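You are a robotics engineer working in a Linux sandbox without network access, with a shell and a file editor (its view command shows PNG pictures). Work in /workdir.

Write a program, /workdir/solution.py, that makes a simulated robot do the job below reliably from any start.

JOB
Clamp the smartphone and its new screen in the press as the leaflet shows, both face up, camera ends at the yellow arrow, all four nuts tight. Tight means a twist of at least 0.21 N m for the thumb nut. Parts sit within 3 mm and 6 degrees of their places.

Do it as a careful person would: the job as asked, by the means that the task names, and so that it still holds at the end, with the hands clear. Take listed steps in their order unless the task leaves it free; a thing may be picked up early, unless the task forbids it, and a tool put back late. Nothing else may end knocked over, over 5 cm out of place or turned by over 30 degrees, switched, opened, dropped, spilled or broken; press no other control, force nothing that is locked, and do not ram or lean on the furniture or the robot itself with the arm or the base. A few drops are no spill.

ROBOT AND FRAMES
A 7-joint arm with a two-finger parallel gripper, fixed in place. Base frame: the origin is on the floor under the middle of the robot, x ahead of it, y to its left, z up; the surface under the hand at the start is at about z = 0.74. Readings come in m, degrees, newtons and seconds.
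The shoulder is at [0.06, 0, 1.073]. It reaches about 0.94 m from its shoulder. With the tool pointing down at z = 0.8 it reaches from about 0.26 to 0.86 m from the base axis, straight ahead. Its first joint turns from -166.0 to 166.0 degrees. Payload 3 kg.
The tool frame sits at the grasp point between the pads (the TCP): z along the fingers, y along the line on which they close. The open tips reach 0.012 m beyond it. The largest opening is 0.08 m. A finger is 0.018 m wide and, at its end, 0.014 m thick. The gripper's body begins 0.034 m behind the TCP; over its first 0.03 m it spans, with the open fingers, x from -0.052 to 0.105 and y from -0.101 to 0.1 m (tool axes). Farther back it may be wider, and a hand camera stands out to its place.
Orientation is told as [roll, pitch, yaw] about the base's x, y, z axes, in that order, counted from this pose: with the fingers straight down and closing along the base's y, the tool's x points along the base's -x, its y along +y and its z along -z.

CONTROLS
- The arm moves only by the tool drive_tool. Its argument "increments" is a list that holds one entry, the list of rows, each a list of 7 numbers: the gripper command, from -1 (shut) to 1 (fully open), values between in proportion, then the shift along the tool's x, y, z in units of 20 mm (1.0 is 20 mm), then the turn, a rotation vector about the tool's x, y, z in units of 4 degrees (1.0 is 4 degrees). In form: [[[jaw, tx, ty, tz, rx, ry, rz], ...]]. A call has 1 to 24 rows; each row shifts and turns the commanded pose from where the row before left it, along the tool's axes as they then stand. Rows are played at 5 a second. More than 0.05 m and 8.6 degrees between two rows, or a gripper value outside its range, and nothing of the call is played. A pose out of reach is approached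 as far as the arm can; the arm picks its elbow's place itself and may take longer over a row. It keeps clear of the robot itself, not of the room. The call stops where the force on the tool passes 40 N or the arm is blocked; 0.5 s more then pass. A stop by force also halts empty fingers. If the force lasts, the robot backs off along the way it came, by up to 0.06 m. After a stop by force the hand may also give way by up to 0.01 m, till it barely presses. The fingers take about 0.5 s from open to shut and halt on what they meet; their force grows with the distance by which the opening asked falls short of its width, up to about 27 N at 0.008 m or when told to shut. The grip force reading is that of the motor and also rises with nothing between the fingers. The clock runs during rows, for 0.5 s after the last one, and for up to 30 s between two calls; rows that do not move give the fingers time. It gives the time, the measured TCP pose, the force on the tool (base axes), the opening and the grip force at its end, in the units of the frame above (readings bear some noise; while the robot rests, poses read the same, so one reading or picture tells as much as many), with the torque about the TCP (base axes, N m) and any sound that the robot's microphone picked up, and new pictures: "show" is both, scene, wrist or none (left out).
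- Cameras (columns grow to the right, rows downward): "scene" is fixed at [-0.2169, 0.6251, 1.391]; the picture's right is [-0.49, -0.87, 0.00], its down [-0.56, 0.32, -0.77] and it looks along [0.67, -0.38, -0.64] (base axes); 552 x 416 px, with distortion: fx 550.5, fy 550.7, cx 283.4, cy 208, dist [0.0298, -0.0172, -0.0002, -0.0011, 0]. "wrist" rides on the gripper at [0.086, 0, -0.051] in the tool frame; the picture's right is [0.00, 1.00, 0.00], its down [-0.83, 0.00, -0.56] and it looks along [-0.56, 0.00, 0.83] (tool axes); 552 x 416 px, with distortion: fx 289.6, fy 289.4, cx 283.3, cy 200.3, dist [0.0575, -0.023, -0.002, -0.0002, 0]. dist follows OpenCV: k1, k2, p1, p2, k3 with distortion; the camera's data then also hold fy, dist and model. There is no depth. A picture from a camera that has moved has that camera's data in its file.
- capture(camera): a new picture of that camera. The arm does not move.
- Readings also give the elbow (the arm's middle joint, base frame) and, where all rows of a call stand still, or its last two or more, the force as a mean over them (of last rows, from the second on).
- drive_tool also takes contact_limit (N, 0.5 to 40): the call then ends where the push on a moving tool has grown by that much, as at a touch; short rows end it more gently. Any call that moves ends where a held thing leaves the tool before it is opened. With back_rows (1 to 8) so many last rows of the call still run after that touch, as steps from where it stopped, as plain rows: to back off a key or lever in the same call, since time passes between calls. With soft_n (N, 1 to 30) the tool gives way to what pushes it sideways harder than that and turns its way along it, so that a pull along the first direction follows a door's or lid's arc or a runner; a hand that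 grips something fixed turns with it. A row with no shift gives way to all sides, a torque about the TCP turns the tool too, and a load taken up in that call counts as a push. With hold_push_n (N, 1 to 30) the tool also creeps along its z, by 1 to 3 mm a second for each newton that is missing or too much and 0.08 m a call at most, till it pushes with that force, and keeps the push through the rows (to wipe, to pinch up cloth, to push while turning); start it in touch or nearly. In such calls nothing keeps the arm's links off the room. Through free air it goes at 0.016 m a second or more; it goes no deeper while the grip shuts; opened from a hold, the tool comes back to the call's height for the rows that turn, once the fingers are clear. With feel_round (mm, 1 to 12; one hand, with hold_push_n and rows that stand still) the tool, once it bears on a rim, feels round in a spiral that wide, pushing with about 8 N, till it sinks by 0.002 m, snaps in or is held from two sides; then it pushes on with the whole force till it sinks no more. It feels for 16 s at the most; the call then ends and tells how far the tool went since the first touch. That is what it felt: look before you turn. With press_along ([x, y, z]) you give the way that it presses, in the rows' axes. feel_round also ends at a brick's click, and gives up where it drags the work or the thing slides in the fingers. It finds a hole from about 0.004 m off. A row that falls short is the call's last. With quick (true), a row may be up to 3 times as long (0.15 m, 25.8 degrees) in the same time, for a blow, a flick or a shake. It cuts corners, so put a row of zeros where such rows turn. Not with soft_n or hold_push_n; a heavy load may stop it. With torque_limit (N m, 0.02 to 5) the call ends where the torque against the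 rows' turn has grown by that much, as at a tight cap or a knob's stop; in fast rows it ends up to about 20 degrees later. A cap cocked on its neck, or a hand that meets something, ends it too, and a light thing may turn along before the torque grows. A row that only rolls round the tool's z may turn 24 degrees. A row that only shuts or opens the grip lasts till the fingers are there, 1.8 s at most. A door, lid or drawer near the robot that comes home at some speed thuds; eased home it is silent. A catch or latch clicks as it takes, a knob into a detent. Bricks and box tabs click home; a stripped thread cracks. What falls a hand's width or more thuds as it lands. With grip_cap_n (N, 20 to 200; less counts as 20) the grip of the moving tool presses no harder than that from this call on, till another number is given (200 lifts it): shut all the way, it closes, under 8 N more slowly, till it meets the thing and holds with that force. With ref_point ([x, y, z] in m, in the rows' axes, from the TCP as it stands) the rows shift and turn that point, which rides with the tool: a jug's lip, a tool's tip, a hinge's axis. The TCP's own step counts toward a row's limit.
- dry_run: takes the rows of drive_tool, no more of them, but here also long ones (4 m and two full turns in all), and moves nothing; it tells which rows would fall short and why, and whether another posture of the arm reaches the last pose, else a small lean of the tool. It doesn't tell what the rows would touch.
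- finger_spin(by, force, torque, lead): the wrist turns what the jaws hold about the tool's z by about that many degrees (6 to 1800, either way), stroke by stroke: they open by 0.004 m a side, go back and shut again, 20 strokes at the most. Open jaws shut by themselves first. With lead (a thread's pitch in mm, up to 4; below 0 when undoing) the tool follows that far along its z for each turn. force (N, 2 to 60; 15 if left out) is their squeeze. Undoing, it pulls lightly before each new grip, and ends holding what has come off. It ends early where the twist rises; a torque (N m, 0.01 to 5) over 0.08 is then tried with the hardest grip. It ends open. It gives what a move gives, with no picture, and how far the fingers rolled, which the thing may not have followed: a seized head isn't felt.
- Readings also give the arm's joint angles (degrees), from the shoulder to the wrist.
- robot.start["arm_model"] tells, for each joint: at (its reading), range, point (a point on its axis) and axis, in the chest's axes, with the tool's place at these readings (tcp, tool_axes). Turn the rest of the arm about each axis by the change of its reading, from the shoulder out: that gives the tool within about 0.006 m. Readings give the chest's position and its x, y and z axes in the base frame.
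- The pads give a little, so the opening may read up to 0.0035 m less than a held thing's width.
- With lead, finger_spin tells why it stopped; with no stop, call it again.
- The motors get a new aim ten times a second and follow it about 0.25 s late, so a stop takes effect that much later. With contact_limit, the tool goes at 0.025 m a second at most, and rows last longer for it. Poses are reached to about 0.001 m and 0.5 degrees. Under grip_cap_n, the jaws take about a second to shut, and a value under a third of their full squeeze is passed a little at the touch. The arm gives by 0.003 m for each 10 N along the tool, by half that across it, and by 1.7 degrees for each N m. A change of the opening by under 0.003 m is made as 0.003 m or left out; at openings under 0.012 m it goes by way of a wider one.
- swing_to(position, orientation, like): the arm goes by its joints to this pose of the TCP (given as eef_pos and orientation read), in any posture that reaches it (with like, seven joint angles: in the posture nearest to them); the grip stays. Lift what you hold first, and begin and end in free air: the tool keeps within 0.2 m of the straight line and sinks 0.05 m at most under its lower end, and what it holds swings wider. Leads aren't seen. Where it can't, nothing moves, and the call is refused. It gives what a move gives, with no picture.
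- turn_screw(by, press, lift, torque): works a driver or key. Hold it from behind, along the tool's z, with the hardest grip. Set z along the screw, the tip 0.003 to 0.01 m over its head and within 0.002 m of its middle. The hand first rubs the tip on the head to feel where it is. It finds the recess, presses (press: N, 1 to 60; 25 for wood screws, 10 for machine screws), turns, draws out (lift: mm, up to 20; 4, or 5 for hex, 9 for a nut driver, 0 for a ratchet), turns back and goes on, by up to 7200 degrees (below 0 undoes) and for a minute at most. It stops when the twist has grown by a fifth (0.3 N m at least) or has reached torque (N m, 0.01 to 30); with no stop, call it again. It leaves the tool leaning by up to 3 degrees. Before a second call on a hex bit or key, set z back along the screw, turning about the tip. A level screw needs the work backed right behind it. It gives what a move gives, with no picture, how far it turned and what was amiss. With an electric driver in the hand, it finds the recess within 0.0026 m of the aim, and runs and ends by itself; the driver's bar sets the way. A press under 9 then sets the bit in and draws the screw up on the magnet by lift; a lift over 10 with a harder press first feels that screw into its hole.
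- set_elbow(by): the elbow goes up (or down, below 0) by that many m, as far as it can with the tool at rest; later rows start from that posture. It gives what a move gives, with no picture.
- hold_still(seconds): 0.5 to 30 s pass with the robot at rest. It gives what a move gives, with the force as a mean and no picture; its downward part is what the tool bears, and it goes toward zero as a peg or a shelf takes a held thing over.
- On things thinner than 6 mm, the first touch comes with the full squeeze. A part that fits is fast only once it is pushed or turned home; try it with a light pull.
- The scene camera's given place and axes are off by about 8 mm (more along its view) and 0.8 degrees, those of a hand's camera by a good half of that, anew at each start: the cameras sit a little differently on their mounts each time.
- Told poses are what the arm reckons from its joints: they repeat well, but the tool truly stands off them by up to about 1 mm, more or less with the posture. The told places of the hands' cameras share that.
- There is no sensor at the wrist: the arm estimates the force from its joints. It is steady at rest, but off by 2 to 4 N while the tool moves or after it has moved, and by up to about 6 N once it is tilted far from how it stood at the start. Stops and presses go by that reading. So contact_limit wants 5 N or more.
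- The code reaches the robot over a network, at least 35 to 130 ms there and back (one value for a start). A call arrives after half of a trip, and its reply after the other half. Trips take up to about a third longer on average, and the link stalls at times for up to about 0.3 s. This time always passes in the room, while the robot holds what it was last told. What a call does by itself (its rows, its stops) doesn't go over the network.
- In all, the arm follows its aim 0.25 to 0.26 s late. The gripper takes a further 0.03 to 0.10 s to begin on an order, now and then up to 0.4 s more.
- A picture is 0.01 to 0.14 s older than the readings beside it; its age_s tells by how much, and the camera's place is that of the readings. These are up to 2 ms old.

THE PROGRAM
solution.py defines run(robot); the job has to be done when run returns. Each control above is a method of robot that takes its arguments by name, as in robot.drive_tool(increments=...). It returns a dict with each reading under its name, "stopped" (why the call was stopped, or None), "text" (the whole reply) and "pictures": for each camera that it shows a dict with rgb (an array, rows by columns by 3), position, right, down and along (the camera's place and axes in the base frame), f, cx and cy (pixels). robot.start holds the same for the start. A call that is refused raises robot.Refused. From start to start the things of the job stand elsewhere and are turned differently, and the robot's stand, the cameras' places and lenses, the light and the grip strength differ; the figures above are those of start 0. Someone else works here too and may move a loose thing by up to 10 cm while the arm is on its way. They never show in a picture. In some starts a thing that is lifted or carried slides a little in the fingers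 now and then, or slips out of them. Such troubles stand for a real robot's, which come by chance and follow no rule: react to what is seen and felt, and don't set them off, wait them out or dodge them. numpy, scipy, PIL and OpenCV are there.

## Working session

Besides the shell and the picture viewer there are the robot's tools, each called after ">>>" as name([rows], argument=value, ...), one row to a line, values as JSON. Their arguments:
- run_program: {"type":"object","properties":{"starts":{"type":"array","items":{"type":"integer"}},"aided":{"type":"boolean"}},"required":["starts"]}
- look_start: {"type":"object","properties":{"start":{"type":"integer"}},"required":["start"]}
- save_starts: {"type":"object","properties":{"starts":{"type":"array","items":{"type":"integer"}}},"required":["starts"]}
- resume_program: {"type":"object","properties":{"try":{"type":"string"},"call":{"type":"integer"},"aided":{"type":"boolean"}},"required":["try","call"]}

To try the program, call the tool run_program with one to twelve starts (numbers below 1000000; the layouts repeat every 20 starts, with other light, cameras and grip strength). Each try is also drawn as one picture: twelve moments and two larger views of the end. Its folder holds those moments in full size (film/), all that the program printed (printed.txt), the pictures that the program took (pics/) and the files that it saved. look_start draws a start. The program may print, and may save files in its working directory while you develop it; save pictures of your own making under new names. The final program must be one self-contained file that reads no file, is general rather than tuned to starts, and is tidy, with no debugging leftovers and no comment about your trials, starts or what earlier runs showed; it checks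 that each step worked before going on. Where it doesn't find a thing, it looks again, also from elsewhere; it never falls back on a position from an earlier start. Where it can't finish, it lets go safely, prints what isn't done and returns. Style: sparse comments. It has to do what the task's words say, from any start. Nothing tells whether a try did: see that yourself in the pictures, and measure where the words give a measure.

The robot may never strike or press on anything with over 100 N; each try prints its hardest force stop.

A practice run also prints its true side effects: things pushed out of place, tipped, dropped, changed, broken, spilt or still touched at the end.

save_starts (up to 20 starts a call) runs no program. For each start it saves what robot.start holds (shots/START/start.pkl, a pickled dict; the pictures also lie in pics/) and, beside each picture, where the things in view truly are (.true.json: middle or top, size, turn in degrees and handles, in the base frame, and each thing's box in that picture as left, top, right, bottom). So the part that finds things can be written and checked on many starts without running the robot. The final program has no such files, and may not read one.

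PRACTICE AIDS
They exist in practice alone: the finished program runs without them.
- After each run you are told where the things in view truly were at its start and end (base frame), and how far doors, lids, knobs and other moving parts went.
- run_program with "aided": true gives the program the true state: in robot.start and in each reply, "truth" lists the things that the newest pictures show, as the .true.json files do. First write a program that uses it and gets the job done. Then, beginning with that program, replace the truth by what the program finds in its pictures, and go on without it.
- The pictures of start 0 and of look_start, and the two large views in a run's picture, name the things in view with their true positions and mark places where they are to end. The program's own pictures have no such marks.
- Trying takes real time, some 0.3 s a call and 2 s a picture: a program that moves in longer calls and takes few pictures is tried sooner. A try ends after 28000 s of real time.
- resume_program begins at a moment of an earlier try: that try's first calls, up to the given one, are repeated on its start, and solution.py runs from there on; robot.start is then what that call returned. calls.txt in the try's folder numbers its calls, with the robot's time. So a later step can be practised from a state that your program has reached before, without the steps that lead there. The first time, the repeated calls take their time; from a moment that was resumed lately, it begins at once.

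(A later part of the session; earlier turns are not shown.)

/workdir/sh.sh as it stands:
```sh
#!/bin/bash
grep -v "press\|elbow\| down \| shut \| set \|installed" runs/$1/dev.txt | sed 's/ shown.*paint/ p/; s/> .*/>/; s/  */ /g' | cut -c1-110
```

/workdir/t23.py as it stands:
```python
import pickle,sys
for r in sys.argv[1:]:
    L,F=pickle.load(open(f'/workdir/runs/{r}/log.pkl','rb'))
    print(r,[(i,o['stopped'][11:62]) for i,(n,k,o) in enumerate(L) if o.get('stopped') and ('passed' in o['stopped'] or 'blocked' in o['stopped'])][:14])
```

>>> resume_program(try="034_start90", call=428, aided=true)

```text
start 90: the program ran to its end; ended at 1719 s after 421 calls; force stops 0; side effects: none; picture: runs/038_start90/film.png
truly, at the start (base frame, m): end fence middle [0.31, 0.337, 0.75], turned 126.0 degrees; end fence middle [0.514, 0.21, 0.75], turned -46.0 degrees; red silicone pad middle [0.422, 0.628, 0.753], turned -49.0 degrees; open smartphone middle [0.355, 0.57, 0.754], turned -49.0 degrees; new screen middle [0.287, 0.512, 0.752], turned -49.0 degrees; green foam pad middle [0.737, 0.27, 0.753], turned -46.0 degrees; pressure block middle [0.673, 0.208, 0.755], turned -46.0 degrees; clamp bar middle [0.379, 0.266, 0.745], turned 70.0 degrees; clamp bar middle [0.426, 0.353, 0.745], turned 48.0 degrees; washer middle [0.184, 0.507, 0.752], turned -49.0 degrees; washer middle [0.211, 0.475, 0.752], turned -49.0 degrees; washer middle [0.238, 0.443, 0.752], turned -49.0 degrees; washer middle [0.265, 0.411, 0.752], turned -49.0 degrees; thumb nut middle [0.594, 0.289, 0.747], turned -34.0 degrees; thumb nut middle [0.622, 0.114, 0.751], turned -46.0 degrees; thumb nut middle [0.471, 0.143, 0.747], turned 86.0 degrees
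truly, at the end (base frame, m): end fence middle [0.471, 0.474, 0.766], turned 135.0 degrees; end fence middle [0.565, 0.379, 0.766], turned -45.0 degrees; open smartphone middle [0.518, 0.426, 0.763], turned -45.0 degrees; green foam pad middle [0.518, 0.427, 0.771], turned -45.0 degrees; pressure block middle [0.517, 0.427, 0.777], turned -45.0 degrees; clamp bar middle [0.491, 0.454, 0.786], turned -45.0 degrees; clamp bar middle [0.545, 0.4, 0.786], turned -45.0 degrees; washer middle [0.456, 0.418, 0.792], turned -126.0 degrees; washer middle [0.63, 0.511, 0.741], turned -79.0 degrees; washer middle [0.579, 0.434, 0.792], turned -80.0 degrees; washer middle [0.526, 0.488, 0.792], turned -106.0 degrees; thumb nut middle [0.594, 0.289, 0.747], turned -34.0 degrees; thumb nut middle [0.622, 0.114, 0.751], turned -46.0 degrees; thumb nut middle [0.471, 0.143, 0.747], turned 86.0 degrees; thumb nut middle [0.54, 0.1, 0.751], turned -178.0 degrees; leaflet middle [0.693, 0.6, 0.873], turned -43.0 degrees
gave up the washer lies where the hand can't get at it
troubles: [['20', "the washer lies where the hand can't get at it"], ['36', "the washer lies where the hand can't get at it"], ['112', 'no washer was found'], ['128', "the washer lies where the hand can't get at it"], ['144', "the washer lies where the hand can't get at it"], ['200', 'no washer was found'], ['216', "the washer lies where the hand can't get at it"], ['272', 'no washer was found']]
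calls 422 real 1086 robot 1719.1
```

```bash
cd /workdir && ./sh.sh 038_start90 | grep -v "found nut" | head -60; python3 t23.py 038_start90
```

```text
16 found washer <[410.3 549.6 747.6] yaw -45.7 tilt 26.3 sup 0.91 p 1.00>
16 found washer <[617.7 500.2 763. ] yaw -45.1 tilt 9.0 sup 0.87 p 1.00>
18 look <[628.9 508. 748.9] yaw -45.0 tilt 9.1 sup 0.91 p 1.00>
20 look <[631.2 510.5 740.3] yaw -45.1 tilt 1.9 sup 0.98 p 1.00>
20 == washer None
20 TROUBLE the washer lies where the hand can't get at it
32 found washer <[410.4 549.3 747.9] yaw -44.7 tilt 26.8 sup 0.89 p 1.00>
32 found washer <[618.9 499.9 762.2] yaw -44.5 tilt 9.3 sup 0.89 p 1.00>
34 look <[628.9 508.2 748.5] yaw -44.6 tilt 9.5 sup 0.93 p 1.00>
36 look <[631.1 510.3 740.8] yaw -44.5 tilt 2.4 sup 0.98 p 1.00>
36 == washer None
36 TROUBLE the washer lies where the hand can't get at it
48 found washer <[410.6 552.3 738.3] yaw -45.1 tilt 0.3 sup 0.88 p 1.00>
70 found washer <[410.1 549.6 747.7] yaw -45.6 tilt 25.4 sup 0.94 p 1.00>
92 found washer <[410.2 549.7 747.7] yaw -45.7 tilt 25.9 sup 0.94 p 1.00>
92 glint [228. 194. -3.] False
94 look <[410.1 549.6 746.7] yaw -45.8 tilt 25.6 sup 0.96 p 1.00>
96 look <[410. 549.4 747.8] yaw -45.7 tilt 26.5 sup 0.95 p 1.00>
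96 == washer [ 2.2 30. 3.7 0. -4. -2.3 10.3 -38. 50. 35. ]
101 held <[409.9 549.9 747.9] yaw -44.6 tilt 26.6 sup 0.91 p 0.81>
103 held <[526.4 487.7 827.8] yaw -15.5 tilt 0.3 sup 0.64 p 1.00>
103 slid <[525.4 487.4 828.4] yaw -15.5 tilt 0.5 sup 0.66 p 1.00>
112 seated <[527.1 487.3 791. ] yaw -45.1 tilt 0.1 sup 0.86 p 1.00>
112 TROUBLE no washer was found
124 found washer <[618.1 499.9 762. ] yaw -45.7 tilt 9.7 sup 0.88 p 1.00>
126 look <[628.2 506.4 746.9] yaw -46.7 tilt 5.3 sup 0.94 p 1.00>
128 look <[631.1 509.9 740.6] yaw -45.7 tilt 0.7 sup 0.98 p 1.00>
128 == washer None
128 TROUBLE the washer lies where the hand can't get at it
140 found washer <[617.8 499.5 763.5] yaw -45.2 tilt 9.6 sup 0.86 p 1.00>
142 look <[628.7 507.7 749.2] yaw -45.1 tilt 10.0 sup 0.92 p 1.00>
144 look <[630.9 510.3 740.5] yaw -45.2 tilt 2.6 sup 0.98 p 1.00>
144 == washer None
144 TROUBLE the washer lies where the hand can't get at it
200 glint [222. 182. -3.] False
200 TROUBLE no washer was found
212 found washer <[618.1 499.5 763.2] yaw -45.1 tilt 9.4 sup 0.87 p 1.00>
214 look <[629. 507.6 749.5] yaw -45.0 tilt 9.8 sup 0.91 p 1.00>
216 look <[631.3 510.4 740.3] yaw -45.1 tilt 2.3 sup 0.98 p 1.00>
216 == washer None
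216 TROUBLE the washer lies where the hand can't get at it
272 glint [222. 178. -3.] False
272 TROUBLE no washer was found
284 found washer <[617.9 499.4 763. ] yaw -45.1 tilt 9.7 sup 0.86 p 1.00>
286 look <[628.8 507.8 749.4] yaw -45.0 tilt 10.1 sup 0.90 p 1.00>
288 look <[631.2 510.6 740. ] yaw -45.1 tilt 2.4 sup 0.98 p 1.00>
288 == washer None
288 TROUBLE the washer lies where the hand can't get at it
345 glint [224. 184. -3.] False
345 TROUBLE no washer was found
357 found washer <[618.2 499.6 762.9] yaw -45.2 tilt 9.3 sup 0.87 p 1.00>
359 look <[628.5 507.8 749.1] yaw -45.1 tilt 9.5 sup 0.92 p 1.00>
361 look <[631. 510.4 740.4] yaw -45.2 tilt 2.6 sup 0.98 p 1.00>
361 == washer None
361 TROUBLE the washer lies where the hand can't get at it
373 found washer <[618. 499.6 763.2] yaw -45.1 tilt 9.6 sup 0.88 p 1.00>
375 look <[628.7 507.7 749.2] yaw -45.0 tilt 9.9 sup 0.92 p 1.00>
377 look <[631.3 510.6 739.7] yaw -45.1 tilt 2.4 sup 0.98 p 1.00>
377 == washer None
377 TROUBLE the washer lies where the hand can't get at it
038_start90 []
```

```bash
cd /workdir && ls && wc -l src/*.py && cat build.sh && ls runs | tail -10
```

```text
__pycache__
ba.py
build.sh
crop.py
dev.py
dims.py
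e1.py
e2.py
e3.py
e4.py
e5.py
e6.py
e7.py
e8.py
ed.py
lib0.py
mkres.py
mont.py
off.py
pics
rec.py
rec.sh
runs
sh.sh
shots
solution.py
src
src_bak1
start0
t1.py
t10.py
t11.py
t12.py
t13.py
t14.py
t15.py
t16.py
t17.py
t18.py
t19.py
t2.py
t20.py
t21.py
t22.py
t23.py
t24.py
t25.py
t26.py
t27.py
t28.py
t29.py
t3.py
t30.py
t31.py
t32.py
t4.py
t5.py
t6.py
t7.py
t8.py
t9.py
tri.py
tz.py
v
x_dev.py
x_drop.py
x_extra.py
x_peek.py
x_probe.py
x_quick.py
x_rec.py
x_res.py
x_spin.py
x_state.py
x_survey.py
  116 src/a_geom.py
  212 src/b_models.py
  275 src/c_vision.py
  164 src/d_terrain.py
  144 src/e_arm.py
  269 src/f_grips.py
  524 src/g_job.py
 1704 total
#!/bin/bash
# build.sh [extra files]: concatenates the sources
cd /workdir; cat src/[a-y]_*.py "$@" > solution.py; python3 -m py_compile solution.py
032_start72
033_start72
034_start104
034_start83
034_start90
034_start97
035_start83
036_start104
037_start90
038_start90
```

```bash
cd /workdir && cat src/a_geom.py src/b_models.py
```

```text
"""Assembles the screen press: fences, red pad, phone, screen, green pad, block, bars, washers, nuts."""
from collections import Counter, namedtuple
from contextlib import suppress
from heapq import heappop, heappush
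from itertools import product

import cv2
import numpy as np
from scipy.ndimage import median_filter
from scipy.optimize import least_squares
from scipy.spatial.transform import Rotation

MM = 1e-3
UP = np.array([0.0, 0.0, 1.0])


# ---------------------------------------------------------------- poses (4 x 4, metres)

def pose(xyz=(0, 0, 0), yaw=0.0, rot=None):
    T = np.eye(4)
    T[:3, :3] = Rotation.from_euler("z", yaw, degrees=True).as_matrix() if rot is None else rot
    T[:3, 3] = xyz
    return T


def spin(rotvec):
    return Rotation.from_rotvec(rotvec).as_matrix()


def inv(T):
    return pose(-T[:3, :3].T @ T[:3, 3], rot=T[:3, :3].T)


def apply(T, points):
    return np.asarray(points, float) @ T[:3, :3].T + T[:3, 3]


def shifted(T, by):
    return pose(T[:3, 3] + by, rot=T[:3, :3])


def raised(T, by):
    T = T.copy()
    T[..., 2, 3] += by
    return T


def backed(T, by):
    """T drawn back along its own z."""
    return T @ pose([0, 0, -by])


def nudged(T, step):
    """T shifted by step[:3] and turned about its own origin by step[3:], both in base axes."""
    return pose(T[:3, 3] + step[:3], rot=spin(step[3:]) @ T[:3, :3])


def offset(T, ref):
    """The step that nudges ref onto T."""
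    return np.r_[T[:3, 3] - ref[:3, 3], Rotation.from_matrix(T[:3, :3] @ ref[:3, :3].T).as_rotvec()]


def yaw_of(T):
    return np.degrees(np.arctan2(T[..., 1, 0] - T[..., 0, 1], T[..., 0, 0] + T[..., 1, 1]))


def tilt_of(T):
    return np.degrees(np.arccos(min(1.0, abs(T[2, 2]))))


def levelled(T):
    return pose(T[:3, 3], yaw_of(T))


def heading(angle):
    return np.array([np.cos(np.radians(angle)), np.sin(np.radians(angle)), 0 * angle]).T


def wrap(angle, period=360.0):
    return (angle + period / 2) % period - period / 2


def norm(v):
    return np.linalg.norm(v, axis=-1)


def strides(poses):
    """The distances and the angles (degrees) from each pose to the next."""
    cosines = ((poses[1:, :3, :3] * poses[:-1, :3, :3]).sum((1, 2)) - 1) / 2
    return np.array([norm(np.diff(poses[:, :3, 3], axis=0)), np.degrees(np.arccos(np.clip(cosines, -1, 1)))])


def sigmas(xy, z, tilt, yaw):
    """Spread of a pose, from mm and degrees."""
    return np.r_[np.array([xy, xy, z]) * MM, np.radians([tilt, tilt, yaw])]


DOWN = pose(rot=np.diag([-1.0, 1.0, -1.0]))


def tool_pose(xyz, yaw, pitch=0.0, roll=0.0):
    """One pose of the tool, or many if the angles are arrays."""
    angles = np.stack(np.broadcast_arrays(pitch, roll, yaw), -1)
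    T = np.tile(np.eye(4), angles.shape[:-1] + (1, 1))
    T[..., :3, :3], T[..., :3, 3] = Rotation.from_euler("yxz", angles, degrees=True).as_matrix(), xyz
    return T @ DOWN


def tool_yaw(T):
    return yaw_of(T @ DOWN)


def read_pose(reading):
    rot = Rotation.from_euler("xyz", reading["orientation"], degrees=True).as_matrix()
    return pose(reading["eef_pos"], rot=rot) @ DOWN


# ---------------------------------------------------------------- shapes of the parts (mm, origin in the underside)

def circle(x, y, r, n=16):
    a = np.arange(n) * 2 * np.pi / n
    r = r / np.cos(np.pi / n)
    return np.c_[x + r * np.cos(a), y + r * np.sin(a)]


def rect(x0, x1, y0, y1, r=0.0):
    if not r:
        return np.array([[x0, y0], [x1, y0], [x1, y1], [x0, y1]], float)
    corners = [(x1 - r, y1 - r), (x0 + r, y1 - r), (x0 + r, y0 + r), (x1 - r, y0 + r)]
    return np.array([(x + r * np.cos(a), y + r * np.sin(a)) for k, (x, y) in enumerate(corners)
                     for a in np.radians(90 * k + np.linspace(0, 90, 5))])


class Shape:
    """Points along a part's edges, the boxes that it fills and patches of its top with their paint."""

    def __init__(self, height, outline, period):
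        self.height, self.outline, self.period = height * MM, outline * MM, period
        self.face = self.height
        self.radius = norm(self.outline).max()
        rim = np.vstack([a + (b - a) * t for a, b in zip(self.outline, np.roll(self.outline, 1, 0))
                         for t in np.arange(0, 1, 0.006 / norm(b - a))])
        self.rim = np.c_[rim, np.zeros(len(rim))]
        self.edges = np.zeros((0, 15))
        self.outlines = 0
        self.boxes, self.patches = [], {}
        self.flat = True

    def edge(self, polygon, z, step=3.0, bright=0, kind="top"):
        """An anticlockwise outline; bright is +1 or -1 where its inside is known to be lighter or darker.

        It is seen from above (top), from below (under) or from outside (side, and foot, which may be faint).
        """
        for a, b in zip(polygon, np.roll(polygon, -1, 0)):
            length = norm(b - a)
            along = np.r_[(b - a) / length, 0]
            out = np.cross(along, UP)
            n = max(1, round(length / step))
            face = {"top": UP, "under": -UP}.get(kind, out)
            side = 4 * self.outlines + round(np.arctan2(out[1], out[0]) / (np.pi / 2) + 0.01) % 4
            for t in (np.arange(n) + 0.5) / n:
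                row = np.r_[np.r_[a + t * (b - a), z] * MM, along, out, face, bright, kind != "foot", side]
                self.edges = np.vstack([self.edges, row])
        self.outlines += 1
        return self

    def alike(self, poses):
        """The poses with all their turns that look the same."""
        return [T @ pose(yaw=turn) for T in poses for turn in range(0, 360, self.period or 30)]

    def box(self, x0, x1, y0, y1, z0, z1):
        self.boxes.append(np.array([[x0, y0, z0], [x1, y1, z1]]) * MM)
        return self

    def drum(self, r, z0, z1):
        for x, y in np.array([(0.9, 0.45), (0.45, 0.9), (0.7, 0.7)]) * r:
            self.box(-x, x, -y, y, z0, z1)
        return self

    def patch(self, paint, *rects):
        points = [(x, y, self.face / MM) for x0, x1, y0, y1 in rects
                  for x in np.linspace(x0, x1, 5) for y in np.linspace(y0, y1, 4)]
        self.patches[paint] = np.array(points) * MM
        return self


STUDS = [(-38, -50), (38, 50), (-38, 50), (38, -50)]
STUD_TOP, PIN_TOP, PLATE, THREAD = 56 * MM, 12 * MM, 16 * MM, 1.25 * MM
BENCH_HEIGHT = 0.74
PLATE_COLOUR = np.array([0.96, 1, 1.03])
SNUG, TIGHT = 0.09, 0.21


def press_shape():
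    plate = rect(-111.7, 111.7, -65.7, 65.7)
    s = Shape(0, plate, 360).edge(plate, -0.55, 6).box(-112, 112, -66, 66, -16, -0.5)
    s.edge(np.array([[-103.2, 0], [-90.8, -12.6], [-90.8, 12.6]]), 0.7, 2, 1)
    for x, y in STUDS:
        i, j = np.sign([x, y])
        s.edge(circle(106 * i, 60 * j, 3.3, 10), 1.2, 9, 1)
        s.edge(circle(x, y, 3.5, 10), 55.9, 9).box(x - 4.3, x + 4.3, y - 4.3, y + 4.3, 0, 55.7)
        s.edge(circle(72 * i, 22 * j, 1.1, 6), 12.3, 9, 1)
        s.box(72 * i - 3, 72 * i + 3, 22 * j - 3, 22 * j + 3, 0, 11.5)
    return s.patch("grey", (88, 104, -45, 45), (-104, -88, 22, 48), (-104, -88, -48, -22)).patch("gold", (-96, -93, -3, 3))


def fence_shape():
    top = np.array([[-10, -38.1], [21.3, -38.1], [21.3, -32.1], [7, -32.1],
                    [7, 32.1], [21.3, 32.1], [21.3, 38.1], [-10, 38.1]])
    s = Shape(20, top, 360).edge(top, 20, 2.6)
    s.edges = s.edges[np.abs(s.edges[:, 0] - 7 * MM) > 0.1 * MM]
    s.edge(rect(-10, 21.3, -38.1, 38.1), 0.3, 5, kind="foot")
    s.edges = s.edges[(s.edges[:, 0] < 21 * MM) | (s.edges[:, 2] > 10 * MM)]
    s.box(-10, 8.5, -38, 38, 0, 20).box(8, 21.3, 30.5, 38, 0, 20).box(8, 21.3, -38, -30.5, 0, 20)
    for y in (-22, 22):
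        s.edge(circle(0, y, 3.1, 12), 20, 9, -1)
    return s.patch("pale", (-6, 2, -14, 14), (-6, 2, 29, 34), (-6, 2, -34, -29))


def fallen_fence_shape(ears_up):
    outline, ears = rect(-10, 10, -38.1, 38.1), [rect(-10, 10, y, y + 6) for y in (-38.1, 32.1)]
    s = Shape(31.3, outline, 180).box(-10, 10, -38, -32, 0, 31.3).box(-10, 10, 32, 38, 0, 31.3)
    if ears_up:
        s.face = 17 * MM
        s.edge(outline, 17, 2.6).edge(outline, 0.3, 5, kind="foot").box(-10, 10, -38, 38, 0, 17)
    else:
        s.edge(outline, 31.3, 2.6).box(-10, 10, -38, 38, 14.3, 31.3).edge(rect(-10, 10, -30, 30), 14.5, 5, kind="foot")
    for ear in ears:
        s.edge(ear, 31.3, 2.6) if ears_up else s.edge(ear, 0.3, 3, kind="foot")
    return s.patch("pale", (-6, 6, -22, 22))


def fallen_bar_shape():
    top = rect(-5, 5, -61.9, 61.9)
    s = Shape(22, top, 180).edge(top, 21.9).edge(top, 0.5, 6, kind="foot").box(-5, 5, -62, 62, 0, 22)
    return s.patch("blue", (-2, 2, -55, 55))


def bar_shape():
    top = rect(-10.9, 10.9, -61.9, 61.9)
    s = Shape(10, top, 180).edge(top, 10).edge(top, 0.5, 6, kind="foot").box(-11, 11, -62, 62, 0, 10)
    for y in (-50, 50):
        s.edge(circle(0, y, 4.75, 12), 10, 9, -1)
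    return s.patch("blue", (-6, 6, -40, 40))


def sheet_shape(height, corner=6.0, period=180):
    top = rect(-62.2, 62.2, -29.7, 29.7, corner)
    s = Shape(height, top, period).edge(top, height, 4).box(-60, 60, -27.5, 27.5, 0, height)
    return s.edge(top, 0.3, 8, kind="foot") if height > 3 else s


def phone_shape():
    s = sheet_shape(7, 8.2, 360).edge(rect(-23.9, 48.2, -25.7, 9.4), 6.7, 4, -1)
    s.edge(rect(-53.6, 50.1, 10.9, 24.7), 6.7, 5).edge(circle(-52.9, -15.1, 4.45, 12), 6.7, 9, -1)
    return s.patch("green", (0, 45, 14, 21)).patch("grey", (-18, 42, -22, -18), (-18, 42, 3, 6))


def screen_shape():
    s = sheet_shape(2, 8.2, 360).edge(rect(-49.8, 49.8, -26.3, 26.3), 2, 4, -1)
    s.edge(circle(-55.2, -15, 2.25, 12), 2, 9, -1).edge(rect(-56.1, -54.3, -6.3, 6.3), 2, 1.5, -1)
    return s.patch("pale", (53, 59, -18, 18), (-59, -53, 11, 21))


def ring_shape(foot, height, outer, inner, paint):
    s = Shape(height, circle(0, 0, outer), 0).edge(circle(0, 0, outer, 32), height, 9)
    s.edge(circle(0, 0, inner, 16), height, 9, -1).drum(outer, foot, height)
    if height > 3:
        s.edge(circle(0, 0, outer, 20), foot, 9, kind="foot")
    s.patches[paint] = np.c_[circle(0, 0, (outer + inner) / 2), np.full(16, height)] * MM
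    return s


def overturned_nut_shape():
    s = Shape(14, circle(0, 0, 14.1), 0).edge(circle(0, 0, 14.1, 32), 9.3, 9).edge(circle(0, 0, 14.1, 20), 0.3, 9, kind="foot")
    s.edge(circle(0, 0, 8, 20), 14, 9).edge(circle(0, 0, 4.05, 16), 14, 9).drum(14.1, 0, 9.3).drum(8, 9.3, 14)
    s.face = 9.3 * MM
    return s.patch("gold", (10, 12, -3, 3), (-12, -10, -3, 3))


def rolling_nut_shape():
    """A nut on its rim, its hub towards +x."""
    s = Shape(28.2, rect(-4.6, 9.4, -14.1, 14.1), 360).drum(14.1, 0, 9.3).drum(8, 9.3, 14)
    for r, z, kind in ((14.1, 0, "under"), (14.1, 9.3, "top"), (8, 14, "top")):
        s.edge(circle(0, 0, r, 28), z, 9, kind=kind).edge(circle(0, 0, r, 28), z, 9, kind="side")
    s.edge(circle(0, 0, 4.05, 12), 0, 9, kind="under").edge(circle(0, 0, 4.05, 12), 14, 9)
    T = pose(np.array([-4.6, 0, 14.1]) * MM, rot=spin([0, np.pi / 2, 0]))
    s.edges[:, :12] = np.c_[apply(T, s.edges[:, :3]), (s.edges[:, 3:12].reshape(-1, 3) @ T[:3, :3].T).reshape(-1, 9)]
    s.boxes, s.flat = [np.sort(apply(T, box), 0) for box in s.boxes], False
    return s.patch("gold", (-2, 2, -4, 4))


FACE = (-55, 55, -22, 22)
PRESS = press_shape()
SHAPES = {
    "fence": fence_shape(),
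    "red pad": sheet_shape(4).patch("red", FACE),
    "phone": phone_shape(),
    "screen": screen_shape(),
    "green pad": sheet_shape(4).patch("green", FACE),
    "block": sheet_shape(8).patch("even", FACE),
    "bar": bar_shape(),
    "washer": ring_shape(0, 2, 9.15, 4.25, "pale"),
    "nut": ring_shape(4.7, 14, 14.1, 4.05, "gold"),
    "fence on its ears": fallen_fence_shape(False),
    "fence on its back": fallen_fence_shape(True),
    "bar on its edge": fallen_bar_shape(),
    "nut on its head": overturned_nut_shape(),
    "nut on its rim": rolling_nut_shape(),
}
KINDS = {shape: kind for kind, shape in SHAPES.items()}


def painted(paint, rgb):
    r, g, b = np.moveaxis(rgb + 4, -1, 0)
    most, least = rgb.max(-1) + 4, rgb.min(-1) + 4
    if paint == "even":
        return (least > 0.68 * most) & (most > 65) & (np.abs(np.log(most / np.median(most))) < 0.45)
    return {
        "red": (r > 1.5 * g) & (r > 1.5 * b),
        "green": (g > 1.15 * r) & (g > 1.1 * b),
        "blue": (b > 1.25 * r) & (b > 1.1 * g),
        "gold": (r > 1.9 * b) & (g > 1.6 * b) & (r > 0.95 * g) | (g > 235) & (b < 0.8 * g),
        "pale": (least > 0.62 * most) & (most > 65),
        "grey": least > 0.62 * most,
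        "wood": (r > 1.02 * g) & (r < 1.5 * g) & (r > 1.33 * b) & (r < 2.6 * b),
    }[paint]
```

```bash
cd /workdir && cat src/c_vision.py src/d_terrain.py
```

```text
# ---------------------------------------------------------------- seeing

class View:
    """One picture with its camera; mount is the correction of the told camera pose, in camera axes."""

    def __init__(self, picture, mount=np.eye(4), tool=None, opening=0.08, tint=1.0):
        u, _, vt = np.linalg.svd(np.array([picture["right"], picture["down"], picture["along"]], float).T)
        self.told = pose(picture["position"], rot=u @ vt)
        self.focal = np.array([picture["f"], picture.get("fy", picture["f"])])
        self.centre = np.array([picture["cx"], picture["cy"]])
        self.dist = np.array(picture.get("dist", np.zeros(5)), float)
        self.rgb = cv2.GaussianBlur(np.float32(picture["rgb"] / tint), (0, 0), 0.5)
        self.size = np.array(self.rgb.shape[1::-1])
        self.tool, self.opening = tool, opening
        self.blockers = [] if tool is None else [(tool, box) for box in finger_boxes(opening)]
        self.remount(mount)

    def remount(self, mount):
        self.camera = self.told @ mount
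        self.eye = self.camera[:3, 3]

    def project(self, points):
        q = (points - self.eye) @ self.camera[:3, :3]
        depth = np.maximum(q[..., 2], 1e-3)
        x, y = np.clip(q[..., 0] / depth, -1.5, 1.5), np.clip(q[..., 1] / depth, -1.2, 1.2)
        k1, k2, p1, p2, k3 = self.dist
        r = x * x + y * y
        g = 1 + r * (k1 + r * (k2 + r * k3))
        return np.stack([x * g + 2 * p1 * x * y + p2 * (r + 2 * x * x),
                         y * g + p1 * (r + 2 * y * y) + 2 * p2 * x * y], -1) * self.focal + self.centre

    def on_level(self, pixel, z):
        K = np.array([[self.focal[0], 0, self.centre[0]], [0, self.focal[1], self.centre[1]], [0, 0, 1]])
        xy = cv2.undistortPoints(np.array(pixel, float).reshape(1, 1, 2), K, self.dist).ravel()
        ray = self.camera[:3, :3] @ np.r_[xy, 1]
        return self.eye + ray * (z - self.eye[2]) / ray[2]

    def sample(self, pixels, image=None):
        image = self.rgb if image is None else image
        grid = pixels.reshape(-1, pixels.shape[-2], 2).astype(np.float32)
        values = cv2.remap(image, grid, None, cv2.INTER_LINEAR, borderMode=cv2.BORDER_REPLICATE)
        return values.reshape(pixels.shape[:-1] + image.shape[2:])

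    def colours(self, points):
        return self.sample(self.project(points))

    def shows(self, points, blockers=(), margin=3):
        """Which points lie in the picture with nothing in front of them."""
        pixels = self.project(points)
        seen = ((pixels > margin) & (pixels < self.size - 1 - margin)).all(-1)
        for T, box in [*self.blockers, *blockers]:
            start = (self.eye - T[:3, 3]) @ T[:3, :3]
            ray = (points - self.eye) @ T[:3, :3] + 1e-12
            a, b = (box[0] - start) / ray, (box[1] - start) / ray
            enter, leave = np.minimum(a, b).max(-1), np.maximum(a, b).min(-1)
            seen &= ~((enter < leave) & (enter < 0.995) & (leave > 0))
        return seen


def finger_boxes(opening):
    half = opening / 2 / MM
    boxes = []
    for y0, y1, z0, z1, x in ((-1, 15, -10, 13.5, 10.5), (4, 22, -22, -6, 12), (8, 30, -45, -18, 13)):
        for side in (1, -1):
            ys = sorted([side * (half + y0), side * (half + y1)])
            boxes.append(np.array([[-x, ys[0], z0], [x, ys[1], z1]]) * MM)
    return boxes


def solids(shape, T, grow=0.0):
    return [(T, box + [[-grow], [grow]]) for box in shape.boxes]


class EdgeMatch:
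    """The visible edge points of a shape in one view, and the picture's edges across each of them."""

    def __init__(self, view, shape, T, reach, blockers=()):
        e = shape.edges
        points = apply(T, e[:, :3])
        towards = view.eye - points
        facing = (e[:, 9:12] @ T[:3, :3].T * towards).sum(1) / norm(towards)
        self.index = np.flatnonzero((facing > 0.12) & view.shows(points, [*solids(shape, T, -0.3 * MM), *blockers]))
        self.view, e, points = view, e[self.index], points[self.index]
        self.local, self.pixels = e[:, :3], view.project(points)
        along = view.project(points + e[:, 3:6] @ T[:3, :3].T * MM) - self.pixels
        along /= norm(along)[:, None]
        out = view.project(points + e[:, 6:9] @ T[:3, :3].T * MM) - self.pixels
        self.normal = along[:, ::-1] * [1, -1]
        self.normal *= np.sign((self.normal * out).sum(1))[:, None]
        self.found, self.strength = np.zeros((len(e), 1)), np.zeros((len(e), 1))
        if not len(e):
            return
        s = np.arange(-reach - 1, reach + 1.01, 0.5)
        line = self.pixels[:, None] + self.normal[:, None] * s[:, None]
        profile = sum(view.sample(line + t * along[:, None]) for t in (-1, 0, 1)) / 3
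        drop = (profile[:, :-2] - profile[:, 2:]) / (profile[:, 1:-1].mean(-1, keepdims=True) + 50)
        g = np.where(e[:, 12:13] == 0, norm(drop) / np.sqrt(3), np.maximum(drop.mean(-1) * e[:, 12:13], 0))
        before, here, after = g[:, :-2], g[:, 1:-1], g[:, 2:]
        peak = (here > before) & (here >= after)
        # A sharpened picture rings beside each strong edge.
        peak &= here > 0.3 * cv2.dilate(g, np.ones((1, 11)))[:, 1:-1]
        self.found = s[2:-2] + 0.25 * (before - after) / np.minimum(before - 2 * here + after, -1e-6) * peak
        self.strength = peak * np.clip((here - 0.012) / 0.05, 0, 1)

    def moved(self, points):
        return ((self.view.project(points) - self.pixels) * self.normal).sum(-1)

    def nearest(self, points, width):
        """For each point, how far off the likeliest edge lies (pixels), and its weight."""
        gaps = self.found - self.moved(points)[:, None]
        weights = self.strength * np.exp(-0.5 * (gaps / width) ** 2)
        rows, best = np.arange(len(gaps)), weights.argmax(1)
        return gaps[rows, best], weights[rows, best]

    def slopes(self, T):
        base = self.moved(apply(T, self.local))
        return np.stack([self.moved(apply(nudged(T, d * 1e-5), self.local)) - base for d in np.eye(6)], 1) / 1e-5


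class Fit:
    """The pose that lays a shape's edges on those of some views, starting from guess (known to within spread)."""

    def __init__(self, shape, guess, views, spread, blockers=(), reach=6):
        self.shape, self.views = shape, views
        T, prior = guess, np.diag(spread ** -2.0)
        for width in (w for w in (8, 6, 4, 2.8, 2, 1.4, 1, 0.7) if w <= 0.7 * reach):
            matches = [EdgeMatch(v, shape, T, max(3, 1.6 * width), blockers) for v in views]
            slopes = np.vstack([m.slopes(T) for m in matches])
            noise = max(0.8, width)
            for _ in range(3):
                gaps, weights = np.hstack([m.nearest(apply(T, m.local), width) for m in matches])
                self.information = slopes.T * weights @ slopes / noise ** 2
                pull = slopes.T @ (weights * gaps) / noise ** 2 - prior @ offset(T, guess)
                T = nudged(T, np.linalg.solve(self.information + prior, pull))
        self.pose, self.count = T, len(weights)
        self.spread = np.sqrt(np.diag(np.linalg.inv(self.information + prior)))
        supports, self.shown = [], 0.0
        for m in matches:
            top = shape.edges[m.index, 13] > 0
            self.shown = max(self.shown, min(1, top.sum() / shape.edges[:, 13].sum() / (1 if shape.flat else 0.4)))
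            if top.sum() > 8:
                weights, sides = m.nearest(apply(T, m.local), 1.0)[1][top], shape.edges[m.index[top], 14].astype(int)
                # Short sides count nearly as much as long ones, so a shape that has slid along itself scores low.
                supports.append(np.average(weights, weights=np.bincount(sides)[sides] ** -0.7))
        self.support = min(supports, default=0.0)
        self.paint = max(paint_match(shape, T, v, blockers) for v in views)
        self.relative = inv(views[0].camera) @ T

    @property
    def good(self):
        return self.support > 0.55 and self.paint > 0.6

    def __repr__(self):
        return f"<{np.round(self.pose[:3, 3] * 1e3, 1)} yaw {yaw_of(self.pose):.1f} tilt {tilt_of(self.pose):.1f} sup {self.support:.2f} shown {self.shown:.2f} paint {self.paint:.2f}>"  # DEV


def paint_match(shape, T, view, blockers=()):
    shares = []
    for paint, patch in shape.patches.items():
        points = apply(T, patch)
        points = points[view.shows(points, blockers)]
        if len(points) >= 4:
            shares.append(painted(paint, view.colours(points)).mean())
    return min(shares, default=0.0)


def plan_view(view, frame, half, cell, blockers=()):
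    """The picture laid onto the xy plane of frame, and which of its cells are in sight."""
    xs, ys = (np.arange(-round(h / cell), round(h / cell) + 1) * cell for h in half)
    points = apply(frame, np.stack([*np.meshgrid(xs, ys), np.zeros((len(ys), len(xs)))], -1))
    pixel = norm(frame[:3, 3] - view.eye) / view.focal[0]
    image = cv2.GaussianBlur(view.rgb, (0, 0), 0.45 * cell / pixel) if cell > 1.3 * pixel else view.rgb
    coarse = view.shows(points[::3, ::3], blockers, 1).astype(np.uint8)
    seen = np.repeat(np.repeat(coarse, 3, 0), 3, 1)[:len(ys), :len(xs)] > 0
    return view.sample(view.project(points), image), seen


def search_by_gold(shape, view, level, half, blockers):
    level = raised(level, -shape.height / 2)
    image, seen = plan_view(view, level, np.add(half, 0.02), 2 * MM, blockers)
    gold = np.float32(painted("gold", image) & seen)
    lump = cv2.GaussianBlur(gold, (0, 0), 3) - cv2.GaussianBlur(gold, (0, 0), 9)
    for cell in np.argwhere((lump > 0.3) & (lump == cv2.dilate(lump, np.ones((13, 13)))))[:8]:
        xy = (cell - (np.array(lump.shape) - 1) / 2)[::-1] * 2 * MM
        fits = [Fit(shape, level @ pose([*xy, -shape.height / 2], yaw), [view], sigmas(4, 2, 2, 15), blockers)
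                for yaw in range(0, 360, 30)]
        yield max(fits, key=lambda f: f.support).pose


def search(shape, view, level, half, blockers=(), most=4):
    """Likely poses of a shape whose top lies in the xy plane of level, within half of its origin."""
    if not shape.flat:
        return list(search_by_gold(shape, view, level, half, blockers))
    cell = max(1.0 * MM, shape.radius / 40)
    r = int(shape.radius / cell) + 2
    image, seen = plan_view(view, level, np.add(half, r * cell), cell, blockers)
    image = cv2.GaussianBlur(image, (0, 0), 0.7)
    gx, gy = (cv2.Sobel(image, -1, *d) / (8 * (image.mean(-1, keepdims=True) + 50)) for d in ((1, 0), (0, 1)))
    field = np.dstack([(gx * gx - gy * gy).mean(-1), (2 * gx * gy).mean(-1)])
    field *= (seen / ((gx * gx + gy * gy).mean(-1) + 0.025 ** 2))[..., None]
    edges = shape.edges[(shape.edges[:, 13] > 0) & (np.abs(shape.edges[:, 2] - shape.face) < 2 * MM)]
    turns = np.arange(0, max(shape.period, 1), 5 if shape.radius < 0.05 else 4)
    scores = []
    for turn in turns:
        at = np.round(apply(pose(yaw=turn), edges[:, :3])[:, :2] / cell).astype(int) + r
        angle = 2 * (np.arctan2(edges[:, 7], edges[:, 6]) + np.radians(turn))
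        template = np.zeros((2 * r + 1, 2 * r + 1, 2), np.float32)
        np.add.at(template, (at[:, 1], at[:, 0]), np.c_[np.cos(angle), np.sin(angle)] / len(edges))
        scores.append(cv2.matchTemplate(field.astype(np.float32), template, cv2.TM_CCORR))
    best, which = np.max(scores, 0), np.argmax(scores, 0)
    rows, cols = np.nonzero((best > 0.3) & (best == cv2.dilate(best, np.ones((7, 7)))))
    found = []
    for k in np.argsort(-best[rows, cols])[:60]:
        xy = (np.array([cols[k], rows[k]]) - (np.array(best.shape[::-1]) - 1) / 2) * cell
        for flip in (0, 180) if shape.period == 360 else (0,):
            T = level @ pose([*xy, -shape.face], turns[which[rows[k], cols[k]]] + flip)
            if paint_match(shape, T, view, blockers) > 0.5:
                found.append(T)
        if len(found) >= most:
            break
    return found


def best_fit(shape, guess, view, blockers, spread, reach):
    """A fit that starts from a part lying as guessed, and from leaning ones if that is poor."""
    fit = Fit(shape, guess, [view], spread, blockers, reach)
    if not 0.3 < fit.support < 0.85 or fit.paint < 0.5:
        return fit
    top = apply(guess, [0, 0, shape.face])
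    leans = [spin(heading(a) * np.radians(7 if shape.period else 22)) for a in range(0, 360, 60)]
    others = [Fit(shape, pose(top + R @ (guess[:3, 3] - top), rot=R @ guess[:3, :3]), [view],
                  np.maximum(spread, sigmas(5, 5, 10, 5)), blockers, reach) for R in leans]
    other = max(others, key=lambda f: f.support)
    return other if other.support > fit.support + 0.08 else fit


def off_sight(fit, point):
    """How far a point lies from the line of sight through a fit."""
    eye = fit.views[0].eye
    ray = middle(fit.shape, fit.pose) - eye
    return norm(np.cross(point - eye, ray)) / norm(ray)


def distinct(fits, apart):
    kept = []
    for fit in sorted(fits, key=lambda f: -f.support * np.sqrt(f.shown)):
        if fit.good and all(off_sight(fit, middle(k.shape, k.pose)) > apart for k in kept):
            kept.append(fit)
    return kept


def middle(shape, T):
    return apply(T, [*(shape.outline.min(0) + shape.outline.max(0)) / 2, shape.height / 2])


def calibrate(fits, press):
    """The camera's true seat on the hand and the press's pose, from sightings of the press."""
    sightings = []
    for fit in fits:
        view = fit.views[0]
        cover = np.linalg.inv(fit.information + np.eye(6)) + np.diag(sigmas(0.3, 0.3, 0.05, 0.05) ** 2)
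        sightings.append((view.told, fit.relative, np.linalg.inv(np.linalg.cholesky(cover))))

    def unpack(x):
        return nudged(np.eye(4), x[:6]), pose(x[6:9], np.degrees(x[9]))

    def errors(x):
        mount, T = unpack(x)
        return np.concatenate([white @ offset(told @ mount @ relative, T) for told, relative, white in sightings]
                              + [x[:6] / sigmas(3, 5, 0.5, 0.5)])

    start = np.r_[np.zeros(6), press[:3, 3], np.radians(yaw_of(press))]
    return unpack(least_squares(errors, start, x_scale=1e-3, loss="soft_l1", f_scale=2).x)


# ---------------------------------------------------------------- what stands where

def lattice(xs, ys, zs):
    return np.stack(np.meshgrid(xs, ys, zs, indexing="ij"), -1).reshape(-1, 3).astype(float)


def hand_points():
    """Points on the hand's body, camera and wrist, in the tool frame."""
    across = np.linspace(-101, 101, 22)
    turn = np.linspace(0, 2 * np.pi, 24, endpoint=False)
    parts = [lattice([-19, -10, 0, 10, 19], across, [-34]), lattice([-22, 22], across, [-46]),
             lattice([-25, 25], across, [-60, -75]), lattice([-32, 32], across, [-92]),
             lattice([-10, 0, 10], [-101, 101], [-46, -60, -75, -92]),
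             lattice([-52, -42, -32], np.linspace(-20, 20, 5), [-44]),
             lattice([-52], np.linspace(-20, 20, 5), [-56, -68, -80, -92]),
             lattice([88], [-25, 0, 25], [-120, -150]), lattice([65], [-40, 40], [-120, -150])]
    parts += [lattice([x], np.linspace(-17, 17, 5), [z])
              for x, z in ((98, -42), (86, -50), (74, -58), (104, -52), (109, -63), (62, -72), (50, -80), (38, -88))]
    parts += [np.c_[r * np.cos(turn), r * np.sin(turn), 0 * turn + z]
              for r, z in ((46, -108), (48, -150), (52, -205), (50, -285))]
    return np.vstack(parts) * MM


def finger_points(opening):
    xs = np.linspace(-9, 9, 7)
    one = np.vstack([lattice(xs, np.linspace(0, 14, 6), [12]), lattice(xs, [14.5], [4, -4]), lattice([-9, 9], [0, 7], [4, -6]),
                     lattice(xs, [17], [-12]), lattice(xs, [21], [-22]), lattice(xs, [25], [-32])]) * MM
    one[:, 1] += opening / 2
    return np.vstack([one, one * [1, -1, 1]])


HAND = hand_points()
TIPS, WRIST, WRIST_OFFSET, FOREARM, UPPER_ARM = 0.012, 0.207, 0.088, 0.391, 0.326


def disc(radius):
    return cv2.getStructuringElement(cv2.MORPH_ELLIPSE, (2 * radius + 1,) * 2)


class Terrain:
    """Heights over the bench on a 1 mm grid, in the press's axes."""

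    HALF = np.array([660, 400])
    TALL = 1.0
    BOARD_LEAN = np.tan(np.radians(30))
    WALL_GAP = 16 * MM

    def __init__(self, press, views, parts):
        self.frame = shifted(press, -UP * PLATE)
        self.level = self.frame[2, 3]
        blockers = solids(PRESS, press, 2 * MM) + [b for p in parts for b in solids(p.shape, p.pose, 3 * MM)]
        votes = dict.fromkeys(("wood", "blue", "gold", "seen"), 0)
        for view in views:
            image, seen = plan_view(view, self.frame, self.HALF * MM, 2 * MM, blockers)
            seen = cv2.erode(seen.astype(np.uint8), disc(1)) > 0
            for paint in votes:
                votes[paint] = votes[paint] + (seen if paint == "seen" else seen & painted(paint, image)) * 1

        def fine(mask, speck=1):
            mask = cv2.morphologyEx(mask.astype(np.uint8), cv2.MORPH_OPEN, disc(speck))
            return np.repeat(np.repeat(mask, 2, 0), 2, 1)[:-1, :-1] > 0

        bench = votes["wood"] + votes["blue"] > 0.3 * votes["seen"]
        foreign = fine(~bench & (votes["seen"] > 0), 3)
        mat = fine(votes["blue"] > 0.5 * votes["seen"])
        X, Y = np.meshgrid(*(np.arange(-h, h + 1) * MM for h in self.HALF))

        # The bench ends at a wall on one side and at boards that lean away behind the press.
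        rows = foreign[np.abs(Y[:, 0] + 0.08) < 0.16] & (X[0] > 0.2)
        edge = np.median(np.where(rows.any(1), X[0, rows.argmax(1)], X.max()))
        before = np.cumsum(foreign & (Y > 0.105), 0) == 0
        foot = np.where(before & (fine(bench) | (Y < 0.105)), Y, 0).max(0).astype(np.float32)
        foot[X[0] > edge - 0.01] = Y.max()
        foot = cv2.erode(median_filter(foot, 31)[None], np.ones((1, 9)))[0]
        front = self.front_edge(views)
        self.top = (X < edge) & (Y < foot) & (Y > front)

        clutter = foreign & self.top & (Y > front + 0.015) & (X < edge - 0.015)
        rims = cv2.dilate((fine(votes["gold"] > 0.5 * votes["seen"], 6) & self.top).astype(np.uint8), disc(6)) > 0
        depth = cv2.distanceTransform((clutter & ~rims).astype(np.uint8), cv2.DIST_L2, 3)
        mats = np.zeros(X.shape, np.uint8)
        for outline in cv2.findContours(cv2.morphologyEx((mat & self.top).astype(np.uint8), cv2.MORPH_CLOSE, disc(8)),
                                        cv2.RETR_EXTERNAL, cv2.CHAIN_APPROX_SIMPLE)[0]:
            if cv2.contourArea(outline) > 3000:
                cv2.fillConvexPoly(mats, cv2.convexHull(outline), 1)
        self.fixed = np.select([X > edge + self.WALL_GAP, Y > foot, depth > 20, rims, clutter, mats > 0],
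                               [self.TALL, np.minimum((Y - foot) / self.BOARD_LEAN, 0.3), 0.25, 0.035, 0.015, 4 * MM]
                               ).astype(np.float32)
        self.stamp(self.fixed, PRESS, press)
        self.update(parts)

    def front_edge(self, views):
        """Where the bench ends towards the robot: the strongest long edge on that side."""
        total = 0
        for view in views:
            image, seen = plan_view(view, self.frame, (0.3, 0.36), 2 * MM)
            step = norm(np.diff(image, axis=0)) * seen[1:] * seen[:-1]
            total = total + np.percentile(step, 35, axis=1)
        return (np.argmax(total[:70]) + 0.5) * 2 * MM - 0.36

    def cells(self, points):
        at = np.round(apply(inv(self.frame), points)[..., :2] / MM).astype(int) + self.HALF
        return np.clip(at[..., 1], 0, 2 * self.HALF[1]), np.clip(at[..., 0], 0, 2 * self.HALF[0])

    def stamp(self, heights, shape, T):
        prisms = [(rect(*b[:, 0], *b[:, 1]), b[:, 2]) for b in shape.boxes]
        if len(shape.outline) > 8:
            prisms = [(shape.outline, (0, shape.height))]
        for outline, zs in prisms:
            corners = apply(T, np.vstack([np.c_[outline, np.full(len(outline), z)] for z in zs]))
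            mask = np.zeros(heights.shape, np.uint8)
            cv2.fillConvexPoly(mask, cv2.convexHull(np.stack(self.cells(corners)[::-1], -1).astype(np.int32)), 1)
            np.maximum(heights, corners[:, 2].max() - self.level, out=heights, where=mask > 0)

    def update(self, parts, bumps=()):
        """Adds the parts as they lie, and the points at which the fingers have met something."""
        self.heights = self.fixed.copy()
        for part in parts:
            self.stamp(self.heights, part.shape, part.pose)
        for points in bumps:
            np.maximum.at(self.heights, self.cells(points), points[:, 2] - self.level)
        self.grown = {0: self.heights}

    def under(self, points, margin=0):
        """The height of the highest thing within margin mm of each point, in the base frame."""
        if margin not in self.grown:
            self.grown[margin] = cv2.dilate(self.heights, disc(margin))
        return self.grown[margin][self.cells(points)] + self.level

    def bare_spots(self, count=8):
        """Points of the bench's top with the most room round them, those near the press first."""
        room = cv2.distanceTransform((self.top & (self.heights == 0)).astype(np.uint8), cv2.DIST_L2, 3)
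        room = np.minimum(room, 60) - np.abs(np.arange(room.shape[1]) - self.HALF[0]) / 25
        for _ in range(count):
            at = cv2.minMaxLoc(room)[3]
            cv2.circle(room, at, 40, -np.inf, -1)
            yield apply(self.frame, [*(at - self.HALF) * MM, 0])

    def glint(self, views, blockers):
        """The point just over the bench at which most views show a bright speck, if there is one."""
        known = cv2.dilate(np.uint8((self.heights > self.fixed) & (self.fixed < 0.012)), disc(16))
        near = np.abs(np.arange(known.shape[1]) - self.HALF[0]) < 500
        room = (self.top & near & (self.fixed < 0.012) & (known == 0))[::2, ::2]
        best = 0.6, None
        for height in (0.015, 0.02):
            frame, specks = raised(self.frame, height), []
            for view in views:
                image, seen = plan_view(view, frame, self.HALF * MM, 2 * MM, blockers)
                white = image.min(-1)
                ground = cv2.morphologyEx(white, cv2.MORPH_OPEN, disc(4))
                specks.append(np.where(seen, cv2.dilate((white - ground) / (ground + 40), disc(1)), np.inf))
            count = np.isfinite(specks).sum(0)
            score = np.where(room & (count > 2), np.take_along_axis(np.sort(specks, 0), count[None] // 3, 0)[0], 0)
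            _, peak, _, at = cv2.minMaxLoc(score)
            if peak > best[0]:
                best = peak, apply(self.frame, [*(np.multiply(at, 2) - self.HALF) * MM, 0.013])
        return best[1]

    def clearance(self, poses, points, margin):
        """How far the given points of each pose stay over everything."""
        world = points @ np.swapaxes(poses[..., :3, :3], -1, -2) + poses[..., None, :3, 3]
        return (world[..., 2] - self.under(world, margin)).min(-1)
```

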